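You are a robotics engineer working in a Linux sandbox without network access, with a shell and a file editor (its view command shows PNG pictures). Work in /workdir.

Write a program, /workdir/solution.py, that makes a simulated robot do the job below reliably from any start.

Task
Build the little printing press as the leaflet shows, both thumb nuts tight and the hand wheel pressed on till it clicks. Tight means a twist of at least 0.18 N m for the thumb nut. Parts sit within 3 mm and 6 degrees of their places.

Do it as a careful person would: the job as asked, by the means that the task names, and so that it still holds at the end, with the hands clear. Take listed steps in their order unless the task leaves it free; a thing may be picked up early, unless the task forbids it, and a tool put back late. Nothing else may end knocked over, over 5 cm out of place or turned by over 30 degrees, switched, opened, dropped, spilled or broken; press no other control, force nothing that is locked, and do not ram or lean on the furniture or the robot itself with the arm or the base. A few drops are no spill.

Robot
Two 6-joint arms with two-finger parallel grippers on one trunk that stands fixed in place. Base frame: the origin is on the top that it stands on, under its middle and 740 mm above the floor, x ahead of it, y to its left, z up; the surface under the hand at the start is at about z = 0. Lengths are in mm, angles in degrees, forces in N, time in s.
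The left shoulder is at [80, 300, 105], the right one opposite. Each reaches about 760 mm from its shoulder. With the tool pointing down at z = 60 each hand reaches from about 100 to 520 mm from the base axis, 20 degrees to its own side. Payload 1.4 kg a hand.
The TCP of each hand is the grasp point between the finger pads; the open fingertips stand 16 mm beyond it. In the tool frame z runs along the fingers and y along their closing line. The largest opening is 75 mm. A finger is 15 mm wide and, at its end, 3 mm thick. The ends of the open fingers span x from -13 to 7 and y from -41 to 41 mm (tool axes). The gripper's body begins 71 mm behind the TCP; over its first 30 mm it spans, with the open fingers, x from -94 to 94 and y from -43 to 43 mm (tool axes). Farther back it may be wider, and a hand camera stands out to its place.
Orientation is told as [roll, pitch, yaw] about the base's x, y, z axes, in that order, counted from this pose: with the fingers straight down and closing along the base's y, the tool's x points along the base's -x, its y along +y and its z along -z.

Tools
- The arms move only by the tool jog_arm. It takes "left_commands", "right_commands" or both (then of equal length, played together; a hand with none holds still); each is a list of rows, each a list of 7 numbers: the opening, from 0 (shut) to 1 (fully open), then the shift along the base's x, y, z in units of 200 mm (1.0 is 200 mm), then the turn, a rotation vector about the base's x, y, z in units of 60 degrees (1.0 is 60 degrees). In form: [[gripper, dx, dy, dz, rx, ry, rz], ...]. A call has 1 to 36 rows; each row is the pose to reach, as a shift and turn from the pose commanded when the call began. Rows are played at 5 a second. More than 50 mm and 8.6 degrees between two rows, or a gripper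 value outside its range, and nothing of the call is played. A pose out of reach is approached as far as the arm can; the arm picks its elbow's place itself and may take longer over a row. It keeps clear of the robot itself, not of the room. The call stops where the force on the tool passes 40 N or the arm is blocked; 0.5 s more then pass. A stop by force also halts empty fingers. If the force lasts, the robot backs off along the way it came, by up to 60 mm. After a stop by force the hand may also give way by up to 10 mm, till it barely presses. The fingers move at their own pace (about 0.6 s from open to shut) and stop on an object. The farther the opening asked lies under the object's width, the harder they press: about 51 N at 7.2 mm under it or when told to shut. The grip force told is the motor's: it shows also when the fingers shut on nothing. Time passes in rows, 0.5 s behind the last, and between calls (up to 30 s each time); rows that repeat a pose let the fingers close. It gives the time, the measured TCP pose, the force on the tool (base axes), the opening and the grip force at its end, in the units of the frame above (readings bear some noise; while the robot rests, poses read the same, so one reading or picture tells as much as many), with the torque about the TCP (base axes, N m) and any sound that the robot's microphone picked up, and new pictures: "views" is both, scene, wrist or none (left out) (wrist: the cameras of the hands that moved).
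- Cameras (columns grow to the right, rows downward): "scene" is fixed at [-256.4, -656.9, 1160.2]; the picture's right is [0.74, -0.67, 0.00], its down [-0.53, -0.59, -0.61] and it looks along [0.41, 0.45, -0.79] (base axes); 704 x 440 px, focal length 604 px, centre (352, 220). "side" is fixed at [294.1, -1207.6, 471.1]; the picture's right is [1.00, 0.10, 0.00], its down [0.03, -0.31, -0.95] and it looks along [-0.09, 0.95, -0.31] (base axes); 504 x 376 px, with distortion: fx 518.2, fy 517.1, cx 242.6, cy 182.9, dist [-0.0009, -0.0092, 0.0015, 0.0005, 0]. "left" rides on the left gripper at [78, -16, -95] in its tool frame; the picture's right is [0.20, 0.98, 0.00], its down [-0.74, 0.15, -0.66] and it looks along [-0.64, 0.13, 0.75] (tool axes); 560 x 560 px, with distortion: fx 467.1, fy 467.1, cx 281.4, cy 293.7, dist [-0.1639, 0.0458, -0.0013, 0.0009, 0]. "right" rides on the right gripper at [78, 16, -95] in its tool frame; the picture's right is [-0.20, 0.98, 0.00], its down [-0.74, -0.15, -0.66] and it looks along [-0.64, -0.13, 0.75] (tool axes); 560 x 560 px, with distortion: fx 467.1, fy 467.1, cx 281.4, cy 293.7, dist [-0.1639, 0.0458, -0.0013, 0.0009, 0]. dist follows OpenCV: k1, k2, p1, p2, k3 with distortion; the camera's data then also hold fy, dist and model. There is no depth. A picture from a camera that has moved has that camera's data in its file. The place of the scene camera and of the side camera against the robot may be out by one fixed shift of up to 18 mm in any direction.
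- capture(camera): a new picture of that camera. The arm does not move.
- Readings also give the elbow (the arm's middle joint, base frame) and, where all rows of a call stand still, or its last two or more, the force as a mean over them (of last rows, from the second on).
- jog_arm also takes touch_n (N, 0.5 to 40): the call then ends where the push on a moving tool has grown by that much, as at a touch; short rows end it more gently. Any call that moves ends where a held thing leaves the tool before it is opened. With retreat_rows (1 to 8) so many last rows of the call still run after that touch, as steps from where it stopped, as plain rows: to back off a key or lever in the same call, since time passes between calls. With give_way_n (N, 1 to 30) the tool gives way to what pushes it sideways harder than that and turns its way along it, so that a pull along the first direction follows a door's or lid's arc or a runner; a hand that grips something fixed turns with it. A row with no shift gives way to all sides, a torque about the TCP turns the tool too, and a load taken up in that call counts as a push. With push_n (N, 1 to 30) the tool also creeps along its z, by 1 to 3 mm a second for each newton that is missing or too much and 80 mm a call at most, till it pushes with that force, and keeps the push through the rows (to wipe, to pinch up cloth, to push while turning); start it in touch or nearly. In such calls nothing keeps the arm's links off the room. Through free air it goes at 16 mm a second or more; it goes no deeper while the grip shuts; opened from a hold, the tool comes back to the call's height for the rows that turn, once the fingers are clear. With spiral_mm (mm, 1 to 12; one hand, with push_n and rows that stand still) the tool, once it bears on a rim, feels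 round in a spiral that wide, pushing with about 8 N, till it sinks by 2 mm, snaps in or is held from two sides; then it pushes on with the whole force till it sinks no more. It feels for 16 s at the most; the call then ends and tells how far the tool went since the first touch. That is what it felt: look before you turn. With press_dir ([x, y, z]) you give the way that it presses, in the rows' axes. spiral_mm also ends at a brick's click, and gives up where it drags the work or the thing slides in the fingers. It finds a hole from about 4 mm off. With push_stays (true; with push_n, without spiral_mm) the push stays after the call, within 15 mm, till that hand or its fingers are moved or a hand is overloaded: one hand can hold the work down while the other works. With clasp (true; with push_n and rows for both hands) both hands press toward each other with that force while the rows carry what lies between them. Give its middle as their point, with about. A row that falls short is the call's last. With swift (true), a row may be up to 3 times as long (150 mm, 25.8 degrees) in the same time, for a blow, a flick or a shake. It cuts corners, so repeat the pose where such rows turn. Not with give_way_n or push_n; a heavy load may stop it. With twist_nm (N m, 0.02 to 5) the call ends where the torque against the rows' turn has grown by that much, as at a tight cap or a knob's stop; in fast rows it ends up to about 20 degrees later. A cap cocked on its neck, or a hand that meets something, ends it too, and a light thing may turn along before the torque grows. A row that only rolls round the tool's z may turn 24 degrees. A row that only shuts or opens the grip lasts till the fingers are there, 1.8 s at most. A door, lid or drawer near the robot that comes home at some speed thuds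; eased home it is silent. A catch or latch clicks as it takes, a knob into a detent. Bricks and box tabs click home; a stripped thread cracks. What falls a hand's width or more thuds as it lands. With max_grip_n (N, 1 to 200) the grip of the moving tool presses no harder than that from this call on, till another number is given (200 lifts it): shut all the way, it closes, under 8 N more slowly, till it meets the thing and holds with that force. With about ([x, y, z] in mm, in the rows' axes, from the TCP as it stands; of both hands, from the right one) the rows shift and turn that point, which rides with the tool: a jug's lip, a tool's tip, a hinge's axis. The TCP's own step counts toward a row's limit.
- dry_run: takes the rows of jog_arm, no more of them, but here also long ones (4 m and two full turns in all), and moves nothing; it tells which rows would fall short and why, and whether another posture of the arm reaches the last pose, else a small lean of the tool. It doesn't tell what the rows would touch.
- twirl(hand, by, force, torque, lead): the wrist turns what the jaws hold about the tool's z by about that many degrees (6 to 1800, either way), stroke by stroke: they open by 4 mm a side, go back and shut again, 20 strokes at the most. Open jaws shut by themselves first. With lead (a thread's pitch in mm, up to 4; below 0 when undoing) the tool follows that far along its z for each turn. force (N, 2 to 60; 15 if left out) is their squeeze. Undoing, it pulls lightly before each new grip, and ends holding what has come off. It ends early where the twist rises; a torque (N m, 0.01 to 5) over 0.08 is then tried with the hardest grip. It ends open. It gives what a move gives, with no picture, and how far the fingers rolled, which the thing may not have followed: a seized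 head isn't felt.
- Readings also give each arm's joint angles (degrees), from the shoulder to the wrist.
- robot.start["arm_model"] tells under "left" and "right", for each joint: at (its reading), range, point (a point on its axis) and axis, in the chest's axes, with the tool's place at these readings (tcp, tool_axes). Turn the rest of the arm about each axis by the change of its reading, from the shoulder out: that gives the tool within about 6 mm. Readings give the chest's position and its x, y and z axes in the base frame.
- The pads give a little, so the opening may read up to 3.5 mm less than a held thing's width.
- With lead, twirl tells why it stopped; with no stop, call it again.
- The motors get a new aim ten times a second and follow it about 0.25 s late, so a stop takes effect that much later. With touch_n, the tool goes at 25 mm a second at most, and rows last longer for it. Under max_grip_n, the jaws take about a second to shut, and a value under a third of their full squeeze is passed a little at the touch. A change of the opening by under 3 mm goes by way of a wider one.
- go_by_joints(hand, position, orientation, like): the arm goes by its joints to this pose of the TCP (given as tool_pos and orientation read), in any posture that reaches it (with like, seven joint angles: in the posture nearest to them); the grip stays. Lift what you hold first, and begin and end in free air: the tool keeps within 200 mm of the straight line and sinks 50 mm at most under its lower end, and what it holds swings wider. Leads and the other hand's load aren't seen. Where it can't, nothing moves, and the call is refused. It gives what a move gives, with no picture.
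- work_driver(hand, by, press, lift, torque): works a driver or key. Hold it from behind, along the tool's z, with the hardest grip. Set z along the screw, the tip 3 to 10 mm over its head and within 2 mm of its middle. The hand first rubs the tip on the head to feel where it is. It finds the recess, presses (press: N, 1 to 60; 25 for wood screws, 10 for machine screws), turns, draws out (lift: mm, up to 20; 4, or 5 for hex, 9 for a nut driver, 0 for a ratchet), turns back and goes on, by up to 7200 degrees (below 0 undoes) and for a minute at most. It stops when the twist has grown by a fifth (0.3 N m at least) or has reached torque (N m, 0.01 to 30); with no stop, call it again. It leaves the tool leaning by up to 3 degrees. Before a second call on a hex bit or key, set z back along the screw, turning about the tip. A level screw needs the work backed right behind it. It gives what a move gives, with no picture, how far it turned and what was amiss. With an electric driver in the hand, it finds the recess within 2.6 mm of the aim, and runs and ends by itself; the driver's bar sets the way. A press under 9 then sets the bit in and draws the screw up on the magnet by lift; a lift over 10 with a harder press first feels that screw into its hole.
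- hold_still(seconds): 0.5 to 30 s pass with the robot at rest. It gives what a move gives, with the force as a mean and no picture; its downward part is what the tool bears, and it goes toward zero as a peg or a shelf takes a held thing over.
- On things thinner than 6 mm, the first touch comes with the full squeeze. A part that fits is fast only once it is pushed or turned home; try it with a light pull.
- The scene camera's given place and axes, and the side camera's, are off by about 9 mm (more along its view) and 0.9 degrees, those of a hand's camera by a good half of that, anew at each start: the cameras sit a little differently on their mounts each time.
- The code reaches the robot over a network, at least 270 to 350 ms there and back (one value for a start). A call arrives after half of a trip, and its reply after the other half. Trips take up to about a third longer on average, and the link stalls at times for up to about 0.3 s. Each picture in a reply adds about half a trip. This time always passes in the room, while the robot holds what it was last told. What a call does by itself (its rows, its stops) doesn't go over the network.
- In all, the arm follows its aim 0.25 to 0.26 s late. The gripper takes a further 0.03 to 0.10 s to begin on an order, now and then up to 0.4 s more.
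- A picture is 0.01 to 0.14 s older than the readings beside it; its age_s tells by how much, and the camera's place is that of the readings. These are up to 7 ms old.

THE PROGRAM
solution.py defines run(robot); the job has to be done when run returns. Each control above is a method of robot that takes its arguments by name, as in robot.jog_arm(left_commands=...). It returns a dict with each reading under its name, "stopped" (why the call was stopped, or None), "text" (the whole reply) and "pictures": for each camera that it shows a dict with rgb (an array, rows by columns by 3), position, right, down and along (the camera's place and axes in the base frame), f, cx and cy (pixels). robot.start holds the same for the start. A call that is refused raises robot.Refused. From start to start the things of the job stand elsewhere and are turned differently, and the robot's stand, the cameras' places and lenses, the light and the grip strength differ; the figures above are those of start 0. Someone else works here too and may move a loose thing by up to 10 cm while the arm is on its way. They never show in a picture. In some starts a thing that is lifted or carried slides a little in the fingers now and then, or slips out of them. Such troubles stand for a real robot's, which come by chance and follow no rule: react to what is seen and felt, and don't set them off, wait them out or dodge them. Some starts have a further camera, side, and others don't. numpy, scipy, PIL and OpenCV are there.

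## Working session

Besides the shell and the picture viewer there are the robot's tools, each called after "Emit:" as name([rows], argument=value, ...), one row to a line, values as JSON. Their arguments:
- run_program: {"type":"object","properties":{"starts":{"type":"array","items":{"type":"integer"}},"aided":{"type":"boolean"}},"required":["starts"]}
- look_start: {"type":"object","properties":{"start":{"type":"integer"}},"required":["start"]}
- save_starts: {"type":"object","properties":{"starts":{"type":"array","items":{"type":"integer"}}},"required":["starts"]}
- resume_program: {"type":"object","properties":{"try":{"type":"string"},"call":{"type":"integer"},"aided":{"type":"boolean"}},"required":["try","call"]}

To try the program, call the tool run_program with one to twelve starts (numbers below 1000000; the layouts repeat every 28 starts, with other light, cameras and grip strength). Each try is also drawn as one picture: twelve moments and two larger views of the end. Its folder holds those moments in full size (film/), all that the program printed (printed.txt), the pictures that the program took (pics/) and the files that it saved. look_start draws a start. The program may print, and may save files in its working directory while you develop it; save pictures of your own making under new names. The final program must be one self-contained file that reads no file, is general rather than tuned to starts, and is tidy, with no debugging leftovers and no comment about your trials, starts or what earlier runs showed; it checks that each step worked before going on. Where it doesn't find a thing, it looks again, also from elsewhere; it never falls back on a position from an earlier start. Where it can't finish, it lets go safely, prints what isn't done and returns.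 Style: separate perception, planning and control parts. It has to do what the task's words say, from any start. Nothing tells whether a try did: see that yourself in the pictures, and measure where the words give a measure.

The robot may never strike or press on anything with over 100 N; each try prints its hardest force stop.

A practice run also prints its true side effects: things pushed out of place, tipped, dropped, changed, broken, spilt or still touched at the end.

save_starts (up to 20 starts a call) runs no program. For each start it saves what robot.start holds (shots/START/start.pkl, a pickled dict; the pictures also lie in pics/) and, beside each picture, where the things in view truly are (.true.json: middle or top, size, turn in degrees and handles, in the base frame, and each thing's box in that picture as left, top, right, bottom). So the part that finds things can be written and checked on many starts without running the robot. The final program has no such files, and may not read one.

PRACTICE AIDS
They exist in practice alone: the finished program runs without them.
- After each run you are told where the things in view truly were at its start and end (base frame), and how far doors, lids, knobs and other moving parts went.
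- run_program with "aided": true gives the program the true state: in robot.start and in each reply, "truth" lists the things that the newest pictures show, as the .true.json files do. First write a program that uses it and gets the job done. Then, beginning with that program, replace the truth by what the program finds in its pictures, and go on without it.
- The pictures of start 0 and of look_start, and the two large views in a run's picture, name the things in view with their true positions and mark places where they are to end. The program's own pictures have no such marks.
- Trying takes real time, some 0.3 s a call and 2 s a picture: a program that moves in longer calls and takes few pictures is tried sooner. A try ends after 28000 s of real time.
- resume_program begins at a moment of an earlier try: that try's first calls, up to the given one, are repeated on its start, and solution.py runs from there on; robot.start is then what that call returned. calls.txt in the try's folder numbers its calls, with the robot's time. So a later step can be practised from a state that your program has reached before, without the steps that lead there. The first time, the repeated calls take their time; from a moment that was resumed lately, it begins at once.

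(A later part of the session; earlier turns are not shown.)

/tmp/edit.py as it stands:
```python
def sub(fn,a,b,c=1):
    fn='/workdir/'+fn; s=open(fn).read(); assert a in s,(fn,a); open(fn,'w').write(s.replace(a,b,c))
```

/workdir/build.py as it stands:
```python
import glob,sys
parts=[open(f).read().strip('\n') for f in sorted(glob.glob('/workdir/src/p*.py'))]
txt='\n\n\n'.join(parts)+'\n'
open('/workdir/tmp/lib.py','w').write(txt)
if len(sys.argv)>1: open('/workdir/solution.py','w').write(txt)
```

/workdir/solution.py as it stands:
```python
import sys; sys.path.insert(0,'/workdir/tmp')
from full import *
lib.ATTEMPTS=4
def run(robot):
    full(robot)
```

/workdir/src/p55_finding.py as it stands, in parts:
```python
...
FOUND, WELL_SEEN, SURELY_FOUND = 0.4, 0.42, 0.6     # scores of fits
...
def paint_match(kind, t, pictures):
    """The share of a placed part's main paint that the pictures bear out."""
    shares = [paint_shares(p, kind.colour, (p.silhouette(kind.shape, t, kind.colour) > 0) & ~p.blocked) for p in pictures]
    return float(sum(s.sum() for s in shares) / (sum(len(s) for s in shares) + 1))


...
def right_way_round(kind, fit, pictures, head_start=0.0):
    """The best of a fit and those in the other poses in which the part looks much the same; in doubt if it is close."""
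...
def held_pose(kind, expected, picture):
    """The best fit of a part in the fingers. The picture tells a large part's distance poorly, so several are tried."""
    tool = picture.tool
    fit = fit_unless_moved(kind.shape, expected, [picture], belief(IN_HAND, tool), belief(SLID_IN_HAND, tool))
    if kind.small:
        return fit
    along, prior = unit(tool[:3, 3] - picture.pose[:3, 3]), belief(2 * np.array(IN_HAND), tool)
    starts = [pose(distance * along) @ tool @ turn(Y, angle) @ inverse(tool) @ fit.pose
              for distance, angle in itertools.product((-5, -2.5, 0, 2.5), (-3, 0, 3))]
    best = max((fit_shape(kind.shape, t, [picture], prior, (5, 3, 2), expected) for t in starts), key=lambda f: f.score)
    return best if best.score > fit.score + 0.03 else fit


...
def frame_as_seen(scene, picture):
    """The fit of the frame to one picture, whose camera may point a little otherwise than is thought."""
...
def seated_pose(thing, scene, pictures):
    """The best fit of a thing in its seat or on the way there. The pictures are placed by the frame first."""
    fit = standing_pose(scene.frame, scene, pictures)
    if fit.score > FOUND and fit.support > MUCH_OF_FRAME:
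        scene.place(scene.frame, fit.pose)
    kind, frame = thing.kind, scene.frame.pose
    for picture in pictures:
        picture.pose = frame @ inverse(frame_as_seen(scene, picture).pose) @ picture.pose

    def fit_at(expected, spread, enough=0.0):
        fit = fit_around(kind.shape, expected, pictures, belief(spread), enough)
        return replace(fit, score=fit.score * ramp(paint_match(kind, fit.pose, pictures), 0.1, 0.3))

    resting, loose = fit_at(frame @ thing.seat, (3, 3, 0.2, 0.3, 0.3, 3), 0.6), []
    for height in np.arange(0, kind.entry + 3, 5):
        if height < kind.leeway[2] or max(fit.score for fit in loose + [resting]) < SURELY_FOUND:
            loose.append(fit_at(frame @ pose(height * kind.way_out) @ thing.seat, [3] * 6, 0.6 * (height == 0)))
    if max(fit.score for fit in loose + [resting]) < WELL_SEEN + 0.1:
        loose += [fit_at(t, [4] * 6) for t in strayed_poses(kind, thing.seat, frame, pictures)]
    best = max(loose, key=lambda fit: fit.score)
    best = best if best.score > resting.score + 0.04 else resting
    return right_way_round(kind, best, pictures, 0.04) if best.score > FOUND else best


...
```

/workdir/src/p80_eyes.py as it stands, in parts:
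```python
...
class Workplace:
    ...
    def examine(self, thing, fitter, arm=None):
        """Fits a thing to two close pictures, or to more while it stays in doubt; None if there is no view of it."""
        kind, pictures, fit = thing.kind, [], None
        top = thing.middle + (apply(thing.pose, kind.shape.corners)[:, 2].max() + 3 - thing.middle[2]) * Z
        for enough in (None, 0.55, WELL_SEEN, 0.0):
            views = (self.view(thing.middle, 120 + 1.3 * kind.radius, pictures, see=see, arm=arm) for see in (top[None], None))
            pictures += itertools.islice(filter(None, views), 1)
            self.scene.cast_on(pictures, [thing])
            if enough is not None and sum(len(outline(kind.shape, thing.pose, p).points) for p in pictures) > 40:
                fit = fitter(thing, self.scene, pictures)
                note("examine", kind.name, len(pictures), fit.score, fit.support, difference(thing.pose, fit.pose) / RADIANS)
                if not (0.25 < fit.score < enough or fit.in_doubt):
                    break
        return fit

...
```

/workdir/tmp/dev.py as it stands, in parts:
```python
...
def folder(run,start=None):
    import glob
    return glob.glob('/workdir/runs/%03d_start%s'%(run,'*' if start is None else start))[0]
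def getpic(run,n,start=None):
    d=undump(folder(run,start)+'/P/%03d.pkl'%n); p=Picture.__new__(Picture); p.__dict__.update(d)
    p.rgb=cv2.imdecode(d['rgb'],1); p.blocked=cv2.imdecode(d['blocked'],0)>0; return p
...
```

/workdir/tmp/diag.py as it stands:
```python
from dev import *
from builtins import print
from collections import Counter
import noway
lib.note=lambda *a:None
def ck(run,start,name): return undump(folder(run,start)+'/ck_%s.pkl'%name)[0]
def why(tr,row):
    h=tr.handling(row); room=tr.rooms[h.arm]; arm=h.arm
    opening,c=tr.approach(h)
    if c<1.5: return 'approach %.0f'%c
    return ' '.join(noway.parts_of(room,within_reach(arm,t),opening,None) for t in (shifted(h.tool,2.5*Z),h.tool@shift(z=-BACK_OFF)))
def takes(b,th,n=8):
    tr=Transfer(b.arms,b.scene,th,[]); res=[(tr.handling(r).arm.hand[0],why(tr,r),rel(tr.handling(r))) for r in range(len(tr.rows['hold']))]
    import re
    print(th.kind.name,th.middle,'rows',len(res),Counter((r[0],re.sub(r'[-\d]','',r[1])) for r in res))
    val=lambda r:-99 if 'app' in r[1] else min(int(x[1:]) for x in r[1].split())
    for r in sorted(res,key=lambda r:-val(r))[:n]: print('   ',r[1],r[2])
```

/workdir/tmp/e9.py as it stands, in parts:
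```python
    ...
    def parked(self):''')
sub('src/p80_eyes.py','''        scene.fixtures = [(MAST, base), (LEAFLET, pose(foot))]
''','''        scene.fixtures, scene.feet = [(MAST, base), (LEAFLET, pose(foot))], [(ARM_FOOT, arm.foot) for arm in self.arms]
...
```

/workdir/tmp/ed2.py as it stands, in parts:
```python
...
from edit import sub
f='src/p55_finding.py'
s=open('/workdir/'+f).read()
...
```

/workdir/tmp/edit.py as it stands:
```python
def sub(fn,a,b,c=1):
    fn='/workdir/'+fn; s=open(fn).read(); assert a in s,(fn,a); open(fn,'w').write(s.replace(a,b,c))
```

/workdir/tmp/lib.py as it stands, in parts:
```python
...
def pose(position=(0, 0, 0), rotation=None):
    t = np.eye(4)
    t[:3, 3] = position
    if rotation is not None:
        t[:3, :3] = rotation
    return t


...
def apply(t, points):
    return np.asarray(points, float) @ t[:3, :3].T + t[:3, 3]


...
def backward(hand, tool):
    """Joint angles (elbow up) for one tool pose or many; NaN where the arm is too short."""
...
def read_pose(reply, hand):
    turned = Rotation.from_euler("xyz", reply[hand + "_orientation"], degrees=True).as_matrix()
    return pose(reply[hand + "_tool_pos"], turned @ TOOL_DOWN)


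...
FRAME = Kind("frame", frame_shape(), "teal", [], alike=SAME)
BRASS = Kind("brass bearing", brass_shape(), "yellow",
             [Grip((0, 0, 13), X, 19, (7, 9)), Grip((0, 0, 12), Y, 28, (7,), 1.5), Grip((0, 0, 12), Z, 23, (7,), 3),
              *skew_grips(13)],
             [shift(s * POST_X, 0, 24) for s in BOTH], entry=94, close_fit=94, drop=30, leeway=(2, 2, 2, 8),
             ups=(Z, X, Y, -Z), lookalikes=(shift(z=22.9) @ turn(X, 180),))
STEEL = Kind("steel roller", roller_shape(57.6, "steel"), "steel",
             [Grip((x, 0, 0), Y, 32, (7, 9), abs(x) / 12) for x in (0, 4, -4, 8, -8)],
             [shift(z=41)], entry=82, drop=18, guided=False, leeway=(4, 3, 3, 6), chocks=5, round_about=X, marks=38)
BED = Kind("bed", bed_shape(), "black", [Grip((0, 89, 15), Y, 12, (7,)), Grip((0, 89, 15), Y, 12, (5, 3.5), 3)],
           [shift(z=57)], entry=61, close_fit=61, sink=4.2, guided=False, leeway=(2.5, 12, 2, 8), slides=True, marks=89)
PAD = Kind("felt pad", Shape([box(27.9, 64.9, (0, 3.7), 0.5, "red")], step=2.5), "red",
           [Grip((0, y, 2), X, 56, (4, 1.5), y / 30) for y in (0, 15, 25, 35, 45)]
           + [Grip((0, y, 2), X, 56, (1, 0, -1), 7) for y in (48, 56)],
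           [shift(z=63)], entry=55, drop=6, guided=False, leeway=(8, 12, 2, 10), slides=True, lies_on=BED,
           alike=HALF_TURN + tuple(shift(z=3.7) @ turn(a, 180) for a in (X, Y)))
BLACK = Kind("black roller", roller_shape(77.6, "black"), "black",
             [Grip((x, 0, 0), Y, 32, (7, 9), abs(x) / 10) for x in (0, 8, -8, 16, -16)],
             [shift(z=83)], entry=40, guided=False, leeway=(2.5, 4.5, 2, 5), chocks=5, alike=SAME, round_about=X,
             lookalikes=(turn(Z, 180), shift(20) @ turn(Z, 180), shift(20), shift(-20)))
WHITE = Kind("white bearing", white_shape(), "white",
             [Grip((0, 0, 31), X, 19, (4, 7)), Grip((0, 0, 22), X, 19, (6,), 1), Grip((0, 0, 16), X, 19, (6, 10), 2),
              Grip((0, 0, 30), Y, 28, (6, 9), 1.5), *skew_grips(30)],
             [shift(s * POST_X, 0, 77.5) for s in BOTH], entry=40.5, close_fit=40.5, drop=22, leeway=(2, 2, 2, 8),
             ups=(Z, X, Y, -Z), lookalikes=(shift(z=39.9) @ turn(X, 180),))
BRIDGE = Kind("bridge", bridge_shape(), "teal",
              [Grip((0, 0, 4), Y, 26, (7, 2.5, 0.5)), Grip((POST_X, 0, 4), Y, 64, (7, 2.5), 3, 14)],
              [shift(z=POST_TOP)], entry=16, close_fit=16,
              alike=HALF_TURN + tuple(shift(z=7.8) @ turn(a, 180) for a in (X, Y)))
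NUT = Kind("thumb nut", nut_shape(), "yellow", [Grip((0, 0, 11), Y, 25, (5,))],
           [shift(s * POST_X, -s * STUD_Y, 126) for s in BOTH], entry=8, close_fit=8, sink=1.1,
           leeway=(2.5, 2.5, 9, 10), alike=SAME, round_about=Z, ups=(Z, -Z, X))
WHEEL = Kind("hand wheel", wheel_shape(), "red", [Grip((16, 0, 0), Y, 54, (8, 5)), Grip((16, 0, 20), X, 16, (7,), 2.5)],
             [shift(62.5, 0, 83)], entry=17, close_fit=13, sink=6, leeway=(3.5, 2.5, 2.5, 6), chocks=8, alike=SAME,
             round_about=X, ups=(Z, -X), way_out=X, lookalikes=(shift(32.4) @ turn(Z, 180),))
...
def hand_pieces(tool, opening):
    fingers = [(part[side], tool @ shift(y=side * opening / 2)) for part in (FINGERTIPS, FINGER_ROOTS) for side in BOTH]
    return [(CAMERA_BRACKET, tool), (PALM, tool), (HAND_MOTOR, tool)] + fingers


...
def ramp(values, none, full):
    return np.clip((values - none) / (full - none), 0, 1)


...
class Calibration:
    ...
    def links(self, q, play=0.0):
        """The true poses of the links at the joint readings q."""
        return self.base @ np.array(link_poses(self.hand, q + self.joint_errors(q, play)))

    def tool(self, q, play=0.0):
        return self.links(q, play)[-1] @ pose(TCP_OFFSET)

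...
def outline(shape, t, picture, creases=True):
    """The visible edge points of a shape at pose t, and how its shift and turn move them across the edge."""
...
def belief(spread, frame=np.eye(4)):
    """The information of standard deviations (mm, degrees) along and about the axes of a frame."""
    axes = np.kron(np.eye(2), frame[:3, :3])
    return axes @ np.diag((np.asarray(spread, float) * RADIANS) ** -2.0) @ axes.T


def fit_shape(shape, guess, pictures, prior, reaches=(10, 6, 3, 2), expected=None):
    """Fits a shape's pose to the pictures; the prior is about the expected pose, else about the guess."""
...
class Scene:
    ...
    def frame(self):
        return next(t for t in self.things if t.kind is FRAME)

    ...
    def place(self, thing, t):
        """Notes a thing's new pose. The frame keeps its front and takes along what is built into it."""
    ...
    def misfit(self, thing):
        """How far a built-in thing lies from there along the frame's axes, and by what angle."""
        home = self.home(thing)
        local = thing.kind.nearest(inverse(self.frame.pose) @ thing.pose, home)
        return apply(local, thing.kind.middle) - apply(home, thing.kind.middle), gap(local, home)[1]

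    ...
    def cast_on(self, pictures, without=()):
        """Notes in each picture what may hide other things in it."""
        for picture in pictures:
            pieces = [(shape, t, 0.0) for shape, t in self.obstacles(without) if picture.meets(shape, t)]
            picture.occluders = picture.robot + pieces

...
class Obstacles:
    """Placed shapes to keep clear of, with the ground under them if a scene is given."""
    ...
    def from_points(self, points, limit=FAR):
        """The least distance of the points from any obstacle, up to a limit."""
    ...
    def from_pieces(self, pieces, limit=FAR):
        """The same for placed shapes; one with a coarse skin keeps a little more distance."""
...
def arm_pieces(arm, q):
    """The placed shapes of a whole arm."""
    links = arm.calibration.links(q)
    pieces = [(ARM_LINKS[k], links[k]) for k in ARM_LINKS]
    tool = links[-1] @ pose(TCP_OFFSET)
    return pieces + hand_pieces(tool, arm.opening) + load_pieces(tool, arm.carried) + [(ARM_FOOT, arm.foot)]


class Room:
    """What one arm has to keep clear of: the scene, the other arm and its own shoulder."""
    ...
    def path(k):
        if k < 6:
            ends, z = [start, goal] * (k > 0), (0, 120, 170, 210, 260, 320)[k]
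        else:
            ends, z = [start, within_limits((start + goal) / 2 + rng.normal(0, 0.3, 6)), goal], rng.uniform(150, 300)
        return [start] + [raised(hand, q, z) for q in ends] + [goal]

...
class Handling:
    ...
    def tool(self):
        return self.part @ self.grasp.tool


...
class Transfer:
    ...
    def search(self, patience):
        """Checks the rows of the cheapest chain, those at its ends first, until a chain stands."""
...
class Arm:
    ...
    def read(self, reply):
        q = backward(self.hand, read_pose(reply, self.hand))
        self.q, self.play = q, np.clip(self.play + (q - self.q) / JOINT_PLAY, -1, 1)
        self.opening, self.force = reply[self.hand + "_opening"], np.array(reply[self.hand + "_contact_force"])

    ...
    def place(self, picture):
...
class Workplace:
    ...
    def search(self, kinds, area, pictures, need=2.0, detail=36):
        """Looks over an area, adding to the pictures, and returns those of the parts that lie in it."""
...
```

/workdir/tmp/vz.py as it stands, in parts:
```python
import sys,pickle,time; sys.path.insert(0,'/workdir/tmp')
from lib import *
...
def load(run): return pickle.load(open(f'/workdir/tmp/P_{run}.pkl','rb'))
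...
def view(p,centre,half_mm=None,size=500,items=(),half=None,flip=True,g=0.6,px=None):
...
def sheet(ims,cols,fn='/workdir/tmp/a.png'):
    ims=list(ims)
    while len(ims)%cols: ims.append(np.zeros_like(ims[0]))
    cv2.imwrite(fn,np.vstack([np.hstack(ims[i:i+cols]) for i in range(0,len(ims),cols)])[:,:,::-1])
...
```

```bash
cd /workdir; export OMP_NUM_THREADS=1; python3 - <<'E'
import sys; sys.path.insert(0,'/workdir/tmp')
from edit import sub
sub('src/p55_finding.py','return best if best.score > fit.score + 0.03 else fit','return best if best.score > max(fit.score + 0.03, SURELY_FOUND) else fit')
E
python3 build.py; grep -E 'examine thumb' runs/031_start136/dev.txt runs/031_start133/dev.txt | cut -c1-140; cat > tmp/e6.py <<'E'
import sys,re,glob; sys.path.insert(0,'/workdir/tmp')
from diag import *
from vz import *
from builtins import print
run,st,name=int(sys.argv[1]),int(sys.argv[2]),sys.argv[3]
b=ck(run,st,name); th=b.done[-1]
ps=[getpic(run,int(n),st) for n in sys.argv[4:]]; b.scene.cast_on(ps,[th])
fit=seated_pose(th,b.scene,ps); print(fit.score,fit.support,paint_match(th.kind,fit.pose,ps),[ (round((f:=fit_shape(th.kind.shape,fit.pose,[p],belief((.1,)*6),(2,))).score,2),f.support,round(fit_shape(th.kind.shape,fit.pose,[p],belief((2,2,2,1,1,1))).score,2),frame_as_seen(b.scene,p).support) for p in ps])
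sheet([view(p,th.middle,40,size=400,items=[(th.kind.shape,fit.pose),(FRAME.shape,b.scene.frame.pose)]) for p in ps],len(ps))
E
```

```text
runs/031_start136/dev.txt:[573 225/2177s]  p142 examine thumb nut 2 0.69 210 [-0.4  0.7  0.1  2.8  1.   3.7]
runs/031_start136/dev.txt:[621 230/2270s]  p148 examine thumb nut 2 0.61 246 [  0.2  -0.2   6.8   0.5  -3.2 105.6]
runs/031_start136/dev.txt:[714 235/2682s]  p151 examine thumb nut 2 0.53 226 [ -0.   -0.4  -6.7  -6.3   2.7 105.7]
runs/031_start136/dev.txt:[716 236/2688s]  p152 examine thumb nut 3 0.53 352 [  0.1  -0.3  -6.8  -6.9   0.7 107.2]
runs/031_start136/dev.txt:[720 238/2697s]  p154 examine thumb nut 2 0.62 232 [-0.8 -0.6  0.7 -1.3  2.7 -1.7]
runs/031_start136/dev.txt:[768 244/2792s]  p160 examine thumb nut 2 0.5 250 [ -0.5  -0.6   6.4   1.    2.8 122.7]
runs/031_start136/dev.txt:[770 247/2800s]  p161 examine thumb nut 3 0.5 382 [  0.1  -0.8   6.4  -2.8   2.3 119.9]
runs/031_start136/dev.txt:[896 252/3474s]  p164 examine thumb nut 2 0.53 232 [ -0.4   0.2  -5.9   0.5   3.6 120.7]
runs/031_start136/dev.txt:[899 254/3484s]  p165 examine thumb nut 3 0.46 360 [ -0.    0.7  -6.   -0.    3.4 118.6]
runs/031_start133/dev.txt:[546 194/2157s]  p129 examine thumb nut 2 0.67 230 [ 0.3 -0.4 -0.2 -2.3 -1.7  2.9]
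runs/031_start133/dev.txt:[580 198/2226s]  p135 examine thumb nut 2 0.64 232 [ -0.1  -0.5   6.5  -2.4   1.6 -14.1]
runs/031_start133/dev.txt:[626 201/2466s]  p138 examine thumb nut 2 0.54 210 [  0.4   0.3  -6.6   2.1  -2.1 -16.4]
runs/031_start133/dev.txt:[628 204/2473s]  p139 examine thumb nut 3 0.41 338 [  0.3   0.3  -6.7   2.   -2.1 -15.7]
runs/031_start133/dev.txt:[630 207/2481s]  p140 examine thumb nut 4 0.37 468 [  0.4   0.3  -6.8   2.   -2.  -15.6]
runs/031_start133/dev.txt:[762 397/2971s]  p200 examine thumb nut 2 0.48 380 [-0.2 -2.6 -3.1 -7.2 -0.3  3.5]
runs/031_start133/dev.txt:[764 398/2976s]  p201 examine thumb nut 3 0.45 570 [ 0.2 -2.6 -2.6 -5.1  0.4  0.7]
runs/031_start133/dev.txt:[775 401/3007s]  p205 examine thumb nut 2 0.45 380 [-1.   1.2 -0.2 -4.1  1.2  5.4]
runs/031_start133/dev.txt:[777 401/3012s]  p206 examine thumb nut 3 0.46 570 [-0.9  1.9 -0.2 -5.7  0.4  5.3]
runs/031_start133/dev.txt:[788 411/3052s]  p210 examine thumb nut 2 0.47 371 [-0.8 -1.9 -1.4 -2.1 -3.6  8.4]
runs/031_start133/dev.txt:[790 411/3057s]  p211 examine thumb nut 3 0.45 563 [-1.  -2.6 -1.7 -1.4 -2.5  7. ]
runs/031_start133/dev.txt:[801 417/3093s]  p215 examine thumb nut 2 0.47 373 [ 0.4  1.5  0.6  0.5 -3.  -0.4]
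runs/031_start133/dev.txt:[803 418/3098s]  p216 examine thumb nut 3 0.44 559 [-0.7 -0.1 -0.2 -1.4 -2.8  4.4]
```

```bash
cd /workdir; export OMP_NUM_THREADS=1; python3 tmp/e6.py 31 136 thumb1 163 164 165
```

```text
0.40903101977222994 360 0.9418360590934753 [(0.42, 102, 0.72, 74), (0.44, 130, 0.73, 207), (0.46, 130, 0.76, 90)]
```

View /workdir/tmp/a.png

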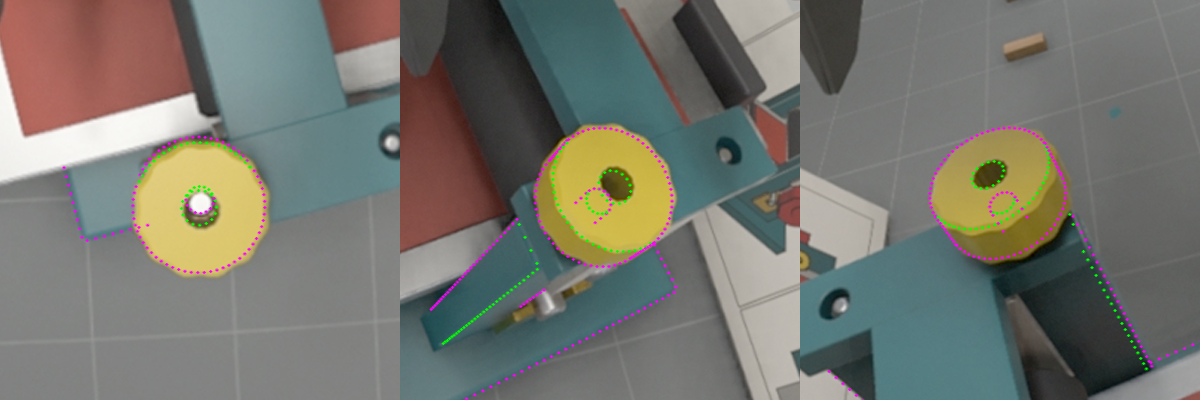

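```bash
cd /workdir; export OMP_NUM_THREADS=1; python3 - <<'E'
import sys; sys.path.insert(0,'/workdir/tmp')
from edit import sub
sub('src/p55_finding.py','''    return right_way_round(kind, best, pictures, 0.04) if best.score > FOUND else best
''','''    best = right_way_round(kind, best, pictures, 0.04) if best.score > FOUND else best
    return replace(best, score=best.score + 0.12 * ramp(paint_match(kind, best.pose, pictures), 0.7, 0.9))
''')
E
python3 build.py; cat > tmp/e7.py <<'E'
import sys,re,glob; sys.path.insert(0,'/workdir/tmp')
from diag import *
from builtins import print
def test(st,ckn,kind,nums,seat=None,run=31):
    b=ck(run,st,ckn); ps=[getpic(run,n,st) for n in nums]
    seats=kind.seats if seat is None else [kind.seats[seat]]
    for s in seats:
        b=ck(run,st,ckn); ps=[getpic(run,n,st) for n in nums]
        th=[t for t in b.scene.things if t.kind is kind and (t.seat is None or kind.slides)][0]
        th.seat=s; th.pose=b.scene.frame.pose@s; th.lying=True; b.scene.cast_on(ps,[th])
        n=sum(len(outline(kind.shape,th.pose,p).points) for p in ps)
        if n<=40: continue
        t0=time.process_time(); fit=seated_pose(th,b.scene,ps); b.scene.place(th,fit.pose); o,a=b.scene.misfit(th)
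        print(st,kind.name,nums,'score %.2f'%fit.score,fit.support,o.round(1),round(a,1),'paint %.2f'%paint_match(kind,fit.pose,ps),'t %.1f'%(time.process_time()-t0))
def last(st,name,run=31):
    L=open(folder(run,st)+'/dev.txt').read().split('DONE '+name)[0]; m=re.findall(r'p(\d+) examine [a-z ]+ (\d+) ',L)[-1]
    return list(range(int(m[0])-int(m[1])+1,int(m[0])+1))
if __name__=='__main__':
    test(132,'steel0',BED,[66,67]); test(133,'bridge0',NUT,[137,138,139,140]); test(134,'stock',BRASS,[38,39]); test(150,'felt0',BLACK,[90,91])
    print('absent')
    for st in (134,139,143):
        for prev,kind in (('brass0',STEEL),('steel0',BED),('bed0',PAD),('felt0',BLACK),('black0',WHITE),('white1',BRIDGE),('bridge0',NUT),('thumb1',WHEEL)):
            if kind is STEEL: prev='brass1'
            test(st,prev,kind,last(st,prev),seat=0)
E
python3 tmp/e7.py
```

```text
132 bed [66, 67] score 0.77 532 [-0.5 16.4  0.3] 1.7 paint 0.71 t 5.5
133 thumb nut [137, 138, 139, 140] score 0.00 118 [3.3 1.7 0. ] 0.0 paint 0.00 t 1.0
133 thumb nut [137, 138, 139, 140] score 0.44 468 [ 0.4  0.1 -0.3] 0.2 paint 0.80 t 2.2
134 brass bearing [38, 39] score 0.60 132 [ 1.9 -0.1  2.6] 171.3 paint 0.42 t 1.9
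150 black roller [90, 91] score 0.85 359 [-19.7   0.7   0.1] 179.8 paint 0.81 t 0.6
absent
134 steel roller [58, 59] score 0.13 300 [-0.1 -0.1 77.9] 1.0 paint 0.21 t 2.3
134 bed [67, 68] score 0.00 478 [-1.1  1.4 -0.1] 0.6 paint 0.06 t 2.4
134 felt pad [76, 77] score 0.00 372 [-9.9 -3.2 -0.3] 0.4 paint 0.00 t 1.9
134 black roller [85, 86] score 0.00 361 [ 3.6 -0.8  0.1] 2.9 paint 0.04 t 1.8
134 white bearing [96, 97] score 0.38 228 [1.8 2.8 0. ] 5.4 paint 0.30 t 1.7
134 bridge [120, 121] score 0.07 584 [ 0.2 -0.1 -0.1] 1.3 paint 0.16 t 1.8
134 thumb nut [132, 133] score 0.00 258 [ 6.4  1.4 -0.1] 0.1 paint 0.00 t 1.2
139 steel roller [73, 74] score 0.32 202 [ 8.6 -0.1 75.4] 2.9 paint 0.32 t 2.2
139 bed [82, 83] score 0.00 481 [3.6 0.2 0.1] 1.4 paint 0.03 t 2.4
139 felt pad [91, 92] score 0.00 285 [10.5  5.5 -0.7] 0.8 paint 0.00 t 2.0
139 black roller [100, 101] score 0.06 261 [  2.9 -41.7  29. ] 2.6 paint 0.14 t 2.0
139 white bearing [114, 115] score 0.49 265 [ 2.4 -1.  -0.1] 4.0 paint 0.31 t 2.1
139 bridge [130, 131] score 0.22 584 [ 4.5  0.6 -5.5] 0.4 paint 0.24 t 1.9
139 thumb nut [142, 143] score 0.00 235 [ 1.7 -1.1 -0. ] 0.1 paint 0.00 t 1.1
139 hand wheel [165, 166] score 0.00 183 [-3.2 -4.  -0. ] 0.5 paint 0.00 t 1.6
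143 steel roller [52, 53] score 0.33 245 [  5.5 -47.2  -4.8] 2.6 paint 0.32 t 2.2
143 bed [61, 62] score 0.00 475 [ 0.6 -1.6  0. ] 1.1 paint 0.00 t 2.2
143 felt pad [70, 71] score 0.00 371 [-9.5  1.4 -0. ] 0.4 paint 0.00 t 2.2
143 black roller [79, 80] score 0.00 344 [-1.1 -3.7 -0. ] 0.5 paint 0.03 t 2.4
143 white bearing [90, 91] score 0.34 298 [5.3 0.1 0. ] 7.5 paint 0.26 t 1.9
143 bridge [109, 110] score 0.16 303 [ -0.6  -0.8 -12.4] 4.3 paint 0.19 t 1.9
143 thumb nut [126, 127] score 0.00 234 [ 1.9 -0.6  0. ] 0.1 paint 0.00 t 1.1
143 hand wheel [151, 152] score 0.00 328 [-0.8  2.5 -0. ] 0.4 paint 0.00 t 1.4
```

```bash
cd /workdir; export OMP_NUM_THREADS=1; cat > tmp/e8.py <<'E'
import sys,re,glob; sys.path.insert(0,'/workdir/tmp')
from diag import *
from multiprocessing import Pool
from builtins import print
order='stock brass0 brass1 steel0 bed0 felt0 black0 white0 white1 bridge0 thumb0 thumb1 hand0'.split()
def one(a):
    run,st=a; f=folder(run,st); L=open(f+'/dev.txt').read().split('\n'); out=[]
    for name in order[1:]:
        if not os.path.exists(f+'/ck_%s.pkl'%name): continue
        i=[k for k,l in enumerate(L) if 'BEGIN '+name in l][0]; j=[k for k,l in enumerate(L) if 'DONE '+name in l][0]
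        b=ck(run,st,name); th=b.done[-1]; kn=th.kind.name
        ex=[re.search(r'p(\d+) examine '+kn+r' (\d+) (\S+) (\d+)',L[n]) for n in range(i,j)]; m=[m for m in ex if m][-1]
        ps=[getpic(run,n,st) for n in range(int(m[1])-int(m[2])+1,int(m[1])+1)]; b.scene.cast_on(ps,[th])
        out.append((name[:-1],paint_match(th.kind,th.pose,ps),int(m[4]),float(m[3])))
    return out
if __name__=='__main__':
    with Pool(2) as P: R=sum(P.map(one,[(int(f.split('/')[-1][:3]),int(f.split('start')[-1])) for f in sorted(glob.glob('/workdir/runs/031_*')+glob.glob('/workdir/runs/029_*'))]),[])
    for k in dict.fromkeys(r[0] for r in R):
        A=np.array([r[1:] for r in R if r[0]==k]); print(k,len(A),'paint',np.sort(A[:,0])[:4].round(2),np.median(A[:,0]).round(2),'support',np.sort(A[:,1])[:4],'score',np.sort(A[:,2])[:3])
E
python3 tmp/e8.py
```

```text
brass 39 paint [0.39 0.42 0.43 0.44] 0.53 support [306. 308. 310. 320.] score [0.72 0.73 0.73]
steel 19 paint [0.46 0.48 0.53 0.54] 0.62 support [225. 239. 242. 243.] score [0.61 0.64 0.65]
bed 18 paint [0.42 0.49 0.49 0.5 ] 0.58 support [421. 480. 508. 513.] score [0.63 0.63 0.65]
felt 18 paint [0.78 0.86 0.86 0.87] 0.89 support [265. 265. 268. 271.] score [0.74 0.83 0.87]
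black 18 paint [0.61 0.73 0.74 0.77] 0.83 support [305. 313. 325. 341.] score [0.74 0.76 0.76]
white 35 paint [0.52 0.58 0.62 0.62] 0.75 support [237. 247. 260. 265.] score [0.72 0.74 0.75]
bridge 17 paint [0.83 0.86 0.88 0.92] 0.94 support [650. 672. 679. 699.] score [0.63 0.65 0.73]
thumb 32 paint [0.91 0.92 0.92 0.92] 0.94 support [210. 226. 228. 228.] score [0.46 0.46 0.47]
hand 15 paint [0.55 0.6  0.73 0.73] 0.91 support [251. 286. 328. 335.] score [0.53 0.56 0.57]
```

```bash
cd /workdir; export OMP_NUM_THREADS=1; python3 - <<'E'
import sys; sys.path.insert(0,'/workdir/tmp')
from edit import sub
sub('src/p55_finding.py','ramp(paint_match(kind, fit.pose, pictures), 0.1, 0.3))','ramp(paint_match(kind, fit.pose, pictures), 0.15, 0.4))')
sub('src/p80_eyes.py','if not (0.25 < fit.score < enough or fit.in_doubt):','if not (0.25 < fit.score < enough or fit.in_doubt or 0 < fit.support < 180):')
E
python3 build.py; sed -n 1,231p src/p60_clearance.py
```

```text
# =============================================================================
# PLANNING: clearance, paths and viewpoints
# =============================================================================

FAR = 30.0
STUD_RADIUS = 3.0
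ARM_GUARD = 25.0        # the robot itself keeps its arms this far apart
OWN_ARM_SCALE = 2.5     # how much more a distance from the own arm counts, being known exactly


class Obstacles:
    """Placed shapes to keep clear of, with the ground under them if a scene is given."""

    def __init__(self, pieces, scene=None):
        self.scene, self.pieces = scene, [(shape, inverse(t)) for shape, t in pieces]
        corners = [apply(t, shape.corners) for shape, t in pieces]
        self.low = np.array([c.min(0) for c in corners]).reshape(-1, 3)
        self.high = np.array([c.max(0) for c in corners]).reshape(-1, 3)

    def from_points(self, points, limit=FAR):
        """The least distance of the points from any obstacle, up to a limit."""
        low, high = points.min(0), points.max(0)
        if self.scene is not None and low[2] < limit + BOARD_TOP:
            beside = np.maximum(-self.scene.inside_board(points), points[:, 2] - BOARD_TOP)
            limit = min(limit, low[2], beside.min())
        for k in np.flatnonzero(np.maximum(self.low - high, low - self.high).max(1) < max(limit, 0)):
            shape, into = self.pieces[k]
            local = apply(into, points)
            local = local[np.maximum(shape.low - local, local - shape.high).max(1) < max(limit, 0)]
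            if len(local):
                limit = min(limit, shape.distances(local).min())
        return float(limit)

    def from_pieces(self, pieces, limit=FAR):
        """The same for placed shapes; one with a coarse skin keeps a little more distance."""
        for shape, t in pieces:
            slack, middle = max(0.0, 0.6 * shape.grain - STUD_RADIUS), t[:3, :3] @ shape.middle + t[:3, 3]
            reach = shape.radius + max(limit + slack, 0)
            if (np.maximum(self.low - middle, middle - self.high).max(1) < reach).any() or middle[2] < reach + BOARD_TOP:
                limit = self.from_points(apply(t, shape.skin), limit + slack) - slack
        return limit

    def crowd(self, points, margin):
        """Which of the points lie within a margin of any obstacle."""
        near = points[:, 2] < BOARD_TOP + margin
        for (shape, into), low, high in zip(self.pieces, self.low, self.high):
            close = np.maximum(low - points, points - high).max(1) < margin
            if close.any():
                near[close] |= shape.distances(apply(into, points[close])).min(1) < margin
        return near

    def hide(self, eye, points):
        hidden = np.zeros(len(points), bool)
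        for shape, into in self.pieces:
            hidden |= shape.hides(apply(into, eye), apply(into, points), 0.0)
        return hidden


UPPER_ARM = Obstacles([(UPPER_ARM_GUARD, np.eye(4))])


def arm_pieces(arm, q):
    """The placed shapes of a whole arm."""
    links = arm.calibration.links(q)
    pieces = [(ARM_LINKS[k], links[k]) for k in ARM_LINKS]
    tool = links[-1] @ pose(TCP_OFFSET)
    return pieces + hand_pieces(tool, arm.opening) + load_pieces(tool, arm.carried) + [(ARM_FOOT, arm.foot)]


class Room:
    """What one arm has to keep clear of: the scene, the other arm and its own shoulder."""

    def __init__(self, arm, scene, without=(), other_q=None):
        self.arm = arm
        self.things = Obstacles(scene.obstacles(without))
        self.opaque = Obstacles(scene.obstacles(without) + [(ARM_FOOT, arm.foot)])
        self.obstacles = Obstacles(scene.obstacles(without) + scene.bounds + [(FOOT_GUARD, arm.foot)], scene)
        self.other_arm = Obstacles(arm_pieces(arm.other, arm.other.q if other_q is None else other_q))

    def hides(self, eye, points):
        return self.opaque.hide(eye, points) | self.other_arm.hide(eye, points)

    def clearance(self, q, opening, load=None, limit=FAR):
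        """The least distance of the arm, its hand and a load from anything."""
        if joint_margin(q) < 0.5:
            return -FAR
        links = self.arm.calibration.links(q)
        tool, balls = links[-1] @ pose(TCP_OFFSET), np.vstack([apply(links[k], ARM_BALLS[k]) for k in ARM_BALLS])
        limit = self.things.from_points(apply(links[1], UPPER_ARM_BALLS), limit + ARM_BALL_RADIUS) - ARM_BALL_RADIUS
        for obstacles, guard in ((self.obstacles, 0.0), (self.other_arm, ARM_GUARD)):
            limit = obstacles.from_points(balls, limit + guard + ARM_BALL_RADIUS) - ARM_BALL_RADIUS
            limit = obstacles.from_pieces(hand_pieces(tool, opening), limit) - guard
            limit = obstacles.from_pieces(load_pieces(tool, load), limit)
        return min(limit, OWN_ARM_SCALE * (self.own_clearance(q, opening, load) - 2.5))

    def own_clearance(self, q, opening, load):
        """The hand's distance from the space that the robot guards around its upper arm, by the readings."""
        links = link_poses(self.arm.hand, q)
        tool = inverse(links[1]) @ links[-1] @ pose(TCP_OFFSET)
        camera = apply(tool @ self.arm.calibration.nominal_mount, [-CAMERA_DEPTH * Z])
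        limit = UPPER_ARM.from_points(camera, FAR + CAMERA_RADIUS) - CAMERA_RADIUS
        return UPPER_ARM.from_pieces(hand_pieces(tool, opening)[1:] + load_pieces(tool, load), min(limit, FAR / 2))

    def passable(self, path, opening, load, margin):
        """Whether a path keeps the margin, or near its ends as much of it as they have."""
        ends = np.array([self.clearance(q, opening, load, margin) for q in (path[0], path[-1])])
        steps, lengths = resample(self.arm.hand, path, 14.0)
        for k in np.argsort(np.abs(np.arange(len(steps)) % 4 - 1.5), kind="stable"):
            needed = min(margin, *(ends - 1 + margin / 100 * np.array([lengths[k], lengths[-1] - lengths[k]])))
            if self.clearance(steps[k], opening, load, margin) < needed:
                return False
        return True


def sweep(hand, a, b):
    """Roughly how far the farthest point of the hand travels between two postures."""
    distance, angle = gap(forward(hand, a), forward(hand, b))
    return distance + 2.2 * angle


def resample(hand, path, stride):
    """Postures along a path, about a stride apart, and the way covered up to each."""
    steps, lengths = [path[0]], [0.0]
    for a, b in zip(path, path[1:]):
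        length = sweep(hand, a, (a + b) / 2) + sweep(hand, (a + b) / 2, b)
        count = int(length / stride) + 1
        steps += [a + (b - a) * k / count for k in range(1, count + 1)]
        lengths += list(lengths[-1] + length * np.arange(1, count + 1) / count)
    return np.array(steps), np.array(lengths)


def within_limits(q, margin=4.0):
    return np.clip(q, JOINT_LIMITS[0] + np.radians(margin), JOINT_LIMITS[1] - np.radians(margin))


def raised(hand, q, height):
    """The posture with the tool lifted to a height; it leans and draws in as far as it has to."""
    tool = forward(hand, q)
    inward = np.r_[unit((arm_base(hand) - tool[:3, 3])[:2]), 0]
    for draw in range(0, 300, 25):
        higher = backward(hand, pose(max(0.0, height - tool[2, 3]) * Z + draw * inward) @ tool)
        if not np.isnan(higher).any() and joint_margin(within_limits(higher)) > 1:
            return within_limits(higher)
    return q


def eased(arm, tool, point, leans):
    """A tool pose that leans outward about one of its points by the first of some angles that the wrist allows."""
    pivot = pose(apply(tool, point))
    axis = np.cross((pivot - arm.foot)[:3, 3], Z)
    tools = (pivot @ turn(axis, lean) @ inverse(pivot) @ tool for lean in leans)
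    return next((t for t in tools if joint_margin(arm.calibration.joints(t)) > 2), tool)


def within_reach(arm, tool):
    """The posture for a tool pose; the tool leans outward about its TCP if the wrist demands it."""
    return within_limits(arm.calibration.joints(eased(arm, tool, (0, 0, 0), range(0, 30, 2))), 1.0)


def escape(room, q, opening, load):
    """Short steps from a cramped posture, each to where there is more room."""
    hand, rng = room.arm.hand, np.random.default_rng(0)
    way, best = [q], room.clearance(q, opening, load, 24)
    for moves in rng.uniform(-1, 1, (40, 12, 6)) * RADIANS * np.repeat([4, 1], 3):
        if best < 24:
            steps = [backward(hand, displaced(forward(hand, way[-1]), move)) for move in moves]
            clearances = [room.clearance(step, opening, load, 24) for step in steps]
            if max(clearances) > best + 0.2:
                way, best = way + [steps[int(np.argmax(clearances))]], max(clearances)
    return way


def plan_path(room, start, goal, opening, load=None):
    """Postures that lead from start to goal without touching anything, or None."""
    if np.isnan(goal).any():
        return None
    if path := plain_path(room, start, goal, opening, load):
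        return path
    first, last = (escape(room, q, opening, load) for q in (start, goal))
    path = plain_path(room, first[-1], last[-1], opening, load)
    return path and first[:-1] + path + last[-2::-1]


def plain_path(room, start, goal, opening, load):
    """A clear path that is straight, or raised, or raised and bent once; None if there is none."""
    hand, rng = room.arm.hand, np.random.default_rng(0)

    @lru_cache(maxsize=None)
    def path(k):
        if k < 6:
            ends, z = [start, goal] * (k > 0), (0, 120, 170, 210, 260, 320)[k]
        else:
            ends, z = [start, within_limits((start + goal) / 2 + rng.normal(0, 0.3, 6)), goal], rng.uniform(150, 300)
        return [start] + [raised(hand, q, z) for q in ends] + [goal]

    options = ((path(k), margin) for margin, count in ((22, 6), (12, 16), (5, 50)) for k in range(count))
    return next((way for way, margin in options if room.passable(way, opening, load, margin)), None)


def reach_cost(arm, tools, most_lean=0.0):
    """For many tool poses at once: inf out of reach, else the more the nearer a joint is to its limit.

    Where the wrist would bend too far, the tool may lean outward by some degrees, at a cost.
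    Poses near the arm's own foot cost more, as its readings are poor there.
    """
    q, into = arm.calibration.joints(tools), inverse(arm.calibration.base)
    lean = np.clip(np.degrees(q[..., WRIST] - JOINT_LIMITS[1, WRIST]) + 2.6, 0, most_lean)
    q[..., WRIST] -= np.radians(lean)
    margin = joint_margin(q)
    for corner in ((85, 0, -100), (-80, 0, -85)):
        points = apply(into, tools[..., :3, :3] @ corner + tools[..., :3, 3])
        cramped = (np.linalg.norm(points[..., :2] - arm_base(arm.hand)[:2], axis=-1) < 65) & (points[..., 2] < 160)
        margin = np.where(cramped, -1.0, margin)
    radius = np.linalg.norm(apply(into, tools[..., :3, 3])[..., :2] - arm_base(arm.hand)[:2], axis=-1)
    return np.where(margin > 2.5, 5 / np.maximum(margin, 2.5) + 2 * lean + np.clip(14 - radius / 10, 0, 4), np.inf)


def shifted(tools, vectors):
    """Many poses, each moved by a vector."""
    moved = np.array(tools)
    moved[..., :3, 3] += vectors
    return moved


@lru_cache(maxsize=None)
def tool_orientations():
    leans = [np.eye(3)] + [turn(apply(turn(Z, a), X), lean)[:3, :3]
                           for lean in (12, 25, 38, 52) for a in range(0, 360, 30)]
    return np.array([lean @ turn(Z, yaw)[:3, :3] @ TOOL_DOWN for lean in leans for yaw in range(0, 360, 15)])
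```

```bash
cd /workdir; grep -n -B5 -A6 '!!' runs/031_start124/dev.txt | cut -c1-230 | head -40; grep -h 'other arm' runs/02[69]_*/dev.txt runs/03*/dev.txt | grep -v PRINT | wc -l;  grep -l 'out of reach' runs/02[69]_*/dev.txt runs/03*/dev.txt
```

```text
282-[649 219/2725s]  p135 plan ['r tcp[ 352. -238.   41.] lean30 w54 q[-12.  18. 115.  62. -28.  71.] g[19.  0.  8.]', 'r tcp[162. 164.  97.] lean30 w54 q[  92.   31.   80.   59.   26. -116.] g[19.  0.  8.]']
283-[652 219/2733s]  p136 pregrasp 0.9 140 [ 0.6  0.1 -0.2  0.3 -0.1  0. ]
284-[656 219/2737s]  p136 closed 53.8 54 [ 0.1  0.4 -0.8  0.3  0.1 -0.3]
285-[659 219/2743s]  p137 in hand 0.61 203 [-0.9  0.7 -0.9  0.  -0.3  0.2] 53.8
286-[659 220/2743s]  p137 plan ['r tcp[163. 165.  96.] lean30 w54 q[  92.   31.   80.   59.   27. -116.] g[18. -1.  7.]']
287:[662 221/2759s]   !! the right arm stopped: right hand out of reach, approached as far as the arm can
288-[662 221/2759s] PRINT Setback with the hand wheel: the right arm stopped: right hand out of reach, approached as far as the arm can.
289-[669 222/2778s]  p139 examine frame 2 0.74 315 [ 0.2 -0.1 -0.4  0.1 -0.   0.3]
290-[669 222/2779s]  p139 plan ['r tcp[164. 163.  96.] lean34 w54 q[  91.   20.   98.   37.   22. -116.] g[18. -1.  7.]']
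291-[673 223/2794s]  p140 in hand 0.61 203 [-0.2 -0.1  0.2  0.1 -0.1  0.1] 53.8
292-[673 223/2794s]  p140 frame 0.73 167 [ 1.3 -0.3 -0.2  0.1 -0.2 -0.1]
293-[678 224/2801s]  p141 in hand 0.62 203 [-0.   0.  -0.   0.1  0.   0.1] 53.8
0
runs/026_start72/dev.txt
runs/026_start75/dev.txt
runs/029_start100/dev.txt
runs/030_start112/dev.txt
runs/030_start128/dev.txt
runs/031_start124/dev.txt
runs/031_start133/dev.txt
```

```bash
cd /workdir; export OMP_NUM_THREADS=1; cat > tmp/e9.py <<'E'
import sys; sys.path.insert(0,'/workdir/tmp')
from diag import *
from builtins import print
for run,st in ((31,124),(30,112),(30,128),(29,100),(31,133)):
    log=pickle.load(open(folder(run,st)+'/log.pkl','rb'))
    for n,name,k,rep in log:
        r=[(a,b) for a,b in rep.items() if 'reach' in a]
        if r:
            print(run,st,n,str(r[0][1])[:200],np.round(rep['left_joint angles']),np.round(rep['right_joint angles']))
            if run==31 and st==124:
                b=ck(31,124,'thumb1'); L,Rr=b.arms; L.q=backward('left',read_pose(rep,'left')); q=backward('right',read_pose(rep,'right'))
                room=Room(Rr,b.scene); links=Rr.calibration.links(q); tool=links[-1]@pose(TCP_OFFSET)
                print(np.degrees(q).round(),tool[:3,3],'hand-other',room.other_arm.from_pieces(hand_pieces(tool,54),200),'balls',room.other_arm.from_points(np.vstack([apply(links[k],ARM_BALLS[k]) for k in ARM_BALLS]),200)-40)
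                for k2,pc in enumerate(arm_pieces(L,L.q)): print(k2,[round(Obstacles([pc]).from_pieces([h],200)) for h in hand_pieces(tool,54)[:3]+[(ARM_LINKS[j],links[j]) for j in (2,3)]])
E
python3 tmp/e9.py
```

```text
31 124 662 row 13 (row 13: the arm would meet the other arm; short by 8.0 mm and 1.0 degrees) [-20. -35.   0. 105.  70.  90.  -0.] [  98.   24.    0.   56.   74.  117. -109.]
[  98.   24.   56.   75.   27. -109.] [113.06 172.26 262.84] hand-other 47.659067918757124 balls 56.63864860593077
0 [93, 61, 84, 122, 44]
1 [93, 61, 84, 122, 44]
2 [98, 133, 149, 138, 100]
3 [109, 95, 112, 181, 126]
4 [110, 111, 130, 200, 154]
5 [127, 176, 200, 200, 159]
6 [179, 182, 200, 200, 200]
7 [200, 200, 200, 200, 200]
8 [126, 129, 153, 200, 177]
9 [200, 200, 200, 200, 200]
10 [189, 136, 157, 200, 189]
30 112 513 row 26 (row 26: joint 4 at its end (1 is at the shoulder); short by 6.0 mm and 7.0 degrees) [ 37.   5.   0.  79.  88.  78. -89.] [-20. -34.   0. 104.  70.  90.   1.]
30 128 106 row 11 (row 11: the arm would meet the robot's body; short by 5.0 mm and 0.0 degrees) [-75. -17.   0. 144.  64.  64.  60.] [-20. -35.   0. 105.  70.  90.   0.]
30 128 724 row 13 (row 13: the arm would meet the robot's body; short by 1.0 mm and 5.0 degrees) [ 39. -56.   0. 129.  78.  83.  -4.] [-20. -35.   0. 105.  70.  90.  -0.]
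29 100 105 row 11 (row 11: the arm would meet the robot's body; short by 4.0 mm and 0.0 degrees) [-74. -19.   0. 145.  65.  64.  61.] [-20. -35.   0. 105.  70.  90.  -0.]
31 133 439 row 8 (row 8: the arm would meet the robot's body; short by 5.0 mm and 1.0 degrees) [ 38. -50.   0. 140.  45.  86.  -2.] [-20. -35.   0. 105.  70.  90.   0.]
31 133 461 row 8 (row 8: the arm would meet the robot's body; short by 4.0 mm and 1.0 degrees) [ 38. -50.   0. 139.  45.  86.  -3.] [-20. -35.   0. 105.  70.  90.   1.]
31 133 484 row 7 (row 7: the arm would meet the robot's body; short by 3.0 mm and 1.0 degrees) [ 37. -50.   0. 140.  45.  85.  -3.] [-20. -35.   0. 105.  70.  90.   0.]
```

```bash
cd /workdir; export OMP_NUM_THREADS=1; sed -i 's/^ARM_GUARD = 25.0 /ARM_GUARD = 34.0 /' src/p60_clearance.py; python3 build.py; (python3 tmp/t1.py > tmp/t1.txt 2>&1 &) ; grep -h -B3 -A1 -E '!! .*(slipped|leaves|left the|held thing|dropped)' runs/02[69]_*/dev.txt runs/03*/dev.txt | grep -v PRINT | cut -c1-150 | sed -E 's/plan .*/plan/' | head -70
```

```text
[114 169/671s]  p42 plan
[117 170/677s]  p43 pregrasp 0.78 350 [ 0.   0.7 -0.3  0.3 -1.1 -0.3]
[122 170/683s]  p43 closed 18.0 19 [-0.2 -0.4 -1.1 -0.1 -0.2  0.2]
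[123 170/686s]   !! the left arm stopped: stopped in row 9 (left hand): the held thing left the tool; the commanded pose is now the measured one
--
[496 208/1980s]  p124 plan
[500 208/1995s]  p125 pregrasp 0.87 330 [-0.2  0.1  0.3 -0.1  0.1 -0.1]
[510 208/2013s]  p125 closed 25.4 26 [ 0.2  0.6  0.1  0.2  0.2 -0. ]
[511 209/2017s]   !! the left arm stopped: stopped in row 9 (left hand): the held thing left the tool; the commanded pose is now the measured one
--
[135 108/863s]  p46 closed 18.4 19 [-0.1  0.1 -0.6 -0.1  0.1  0.3]
[138 109/870s]  p47 in hand 0.81 216 [-0.6  0.2 -0.4 -0.1  0.2 -0.1] 18.4
[138 109/871s]  p47 plan
[139 109/875s]   !! the left arm stopped: stopped in row 14 (left hand): the held thing left the tool; the commanded pose is now the measured one
--
[159 258/1206s]  p59 closed 18.6 19 [-0.7  0.8 -0.9 -0.1  0.2 -0. ]
[162 258/1217s]  p60 in hand 0.15 255 [ 0.8  0.9 -0.5  1.3 -0.1 -0.1] 19.3
[162 258/1217s]  p60 plan
[163 258/1218s]   !! the left arm stopped: stopped in row 1 (left hand): the held thing left the tool; the commanded pose is now the measured one
--
[136 102/845s]  p48 plan
[139 103/853s]  p49 pregrasp 0.87 337 [ 0.2  0.5 -0.3 -0.4 -0.2 -0.4]
[149 103/865s]  p49 closed 18.4 19 [ 1.   0.7  0.7  0.1 -0.  -0.4]
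[152 103/875s]   !! the brass bearing has slipped out of the fingers
```

```bash
cd /workdir; for s in 136 139 145 156; do echo == $s; grep -E '!!' runs/031_start$s/dev.txt | cut -c1-150; done; grep -l -E 'left the tool|slipped out' runs/0[23]*/dev.txt | tr '\n' ' '; echo; grep -h -E 'in hand' runs/02[69]_*/dev.txt runs/03*/dev.txt | sed -E 's/.*in hand //; s/[][]/ /g' | awk '{d=sqrt($3*$3+$4*$4+$5*$5); a=sqrt($6*$6+$7*$7+$8*$8); n++; if(d>4||a>8) m++} END{print n,m}'
```

```text
== 136
[511 209/2017s]   !! the left arm stopped: stopped in row 9 (left hand): the held thing left the tool; the commanded pose is now the measured one
== 139
[139 109/875s]   !! the left arm stopped: stopped in row 14 (left hand): the held thing left the tool; the commanded pose is now the measured one
== 145
[163 258/1218s]   !! the left arm stopped: stopped in row 1 (left hand): the held thing left the tool; the commanded pose is now the measured one
[1138 465/4375s]   !! not all parts lie in their places
== 156
[152 103/875s]   !! the brass bearing has slipped out of the fingers
runs/029_start103/dev.txt runs/031_start136/dev.txt runs/031_start139/dev.txt runs/031_start145/dev.txt runs/031_start156/dev.txt 
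1771 10
```

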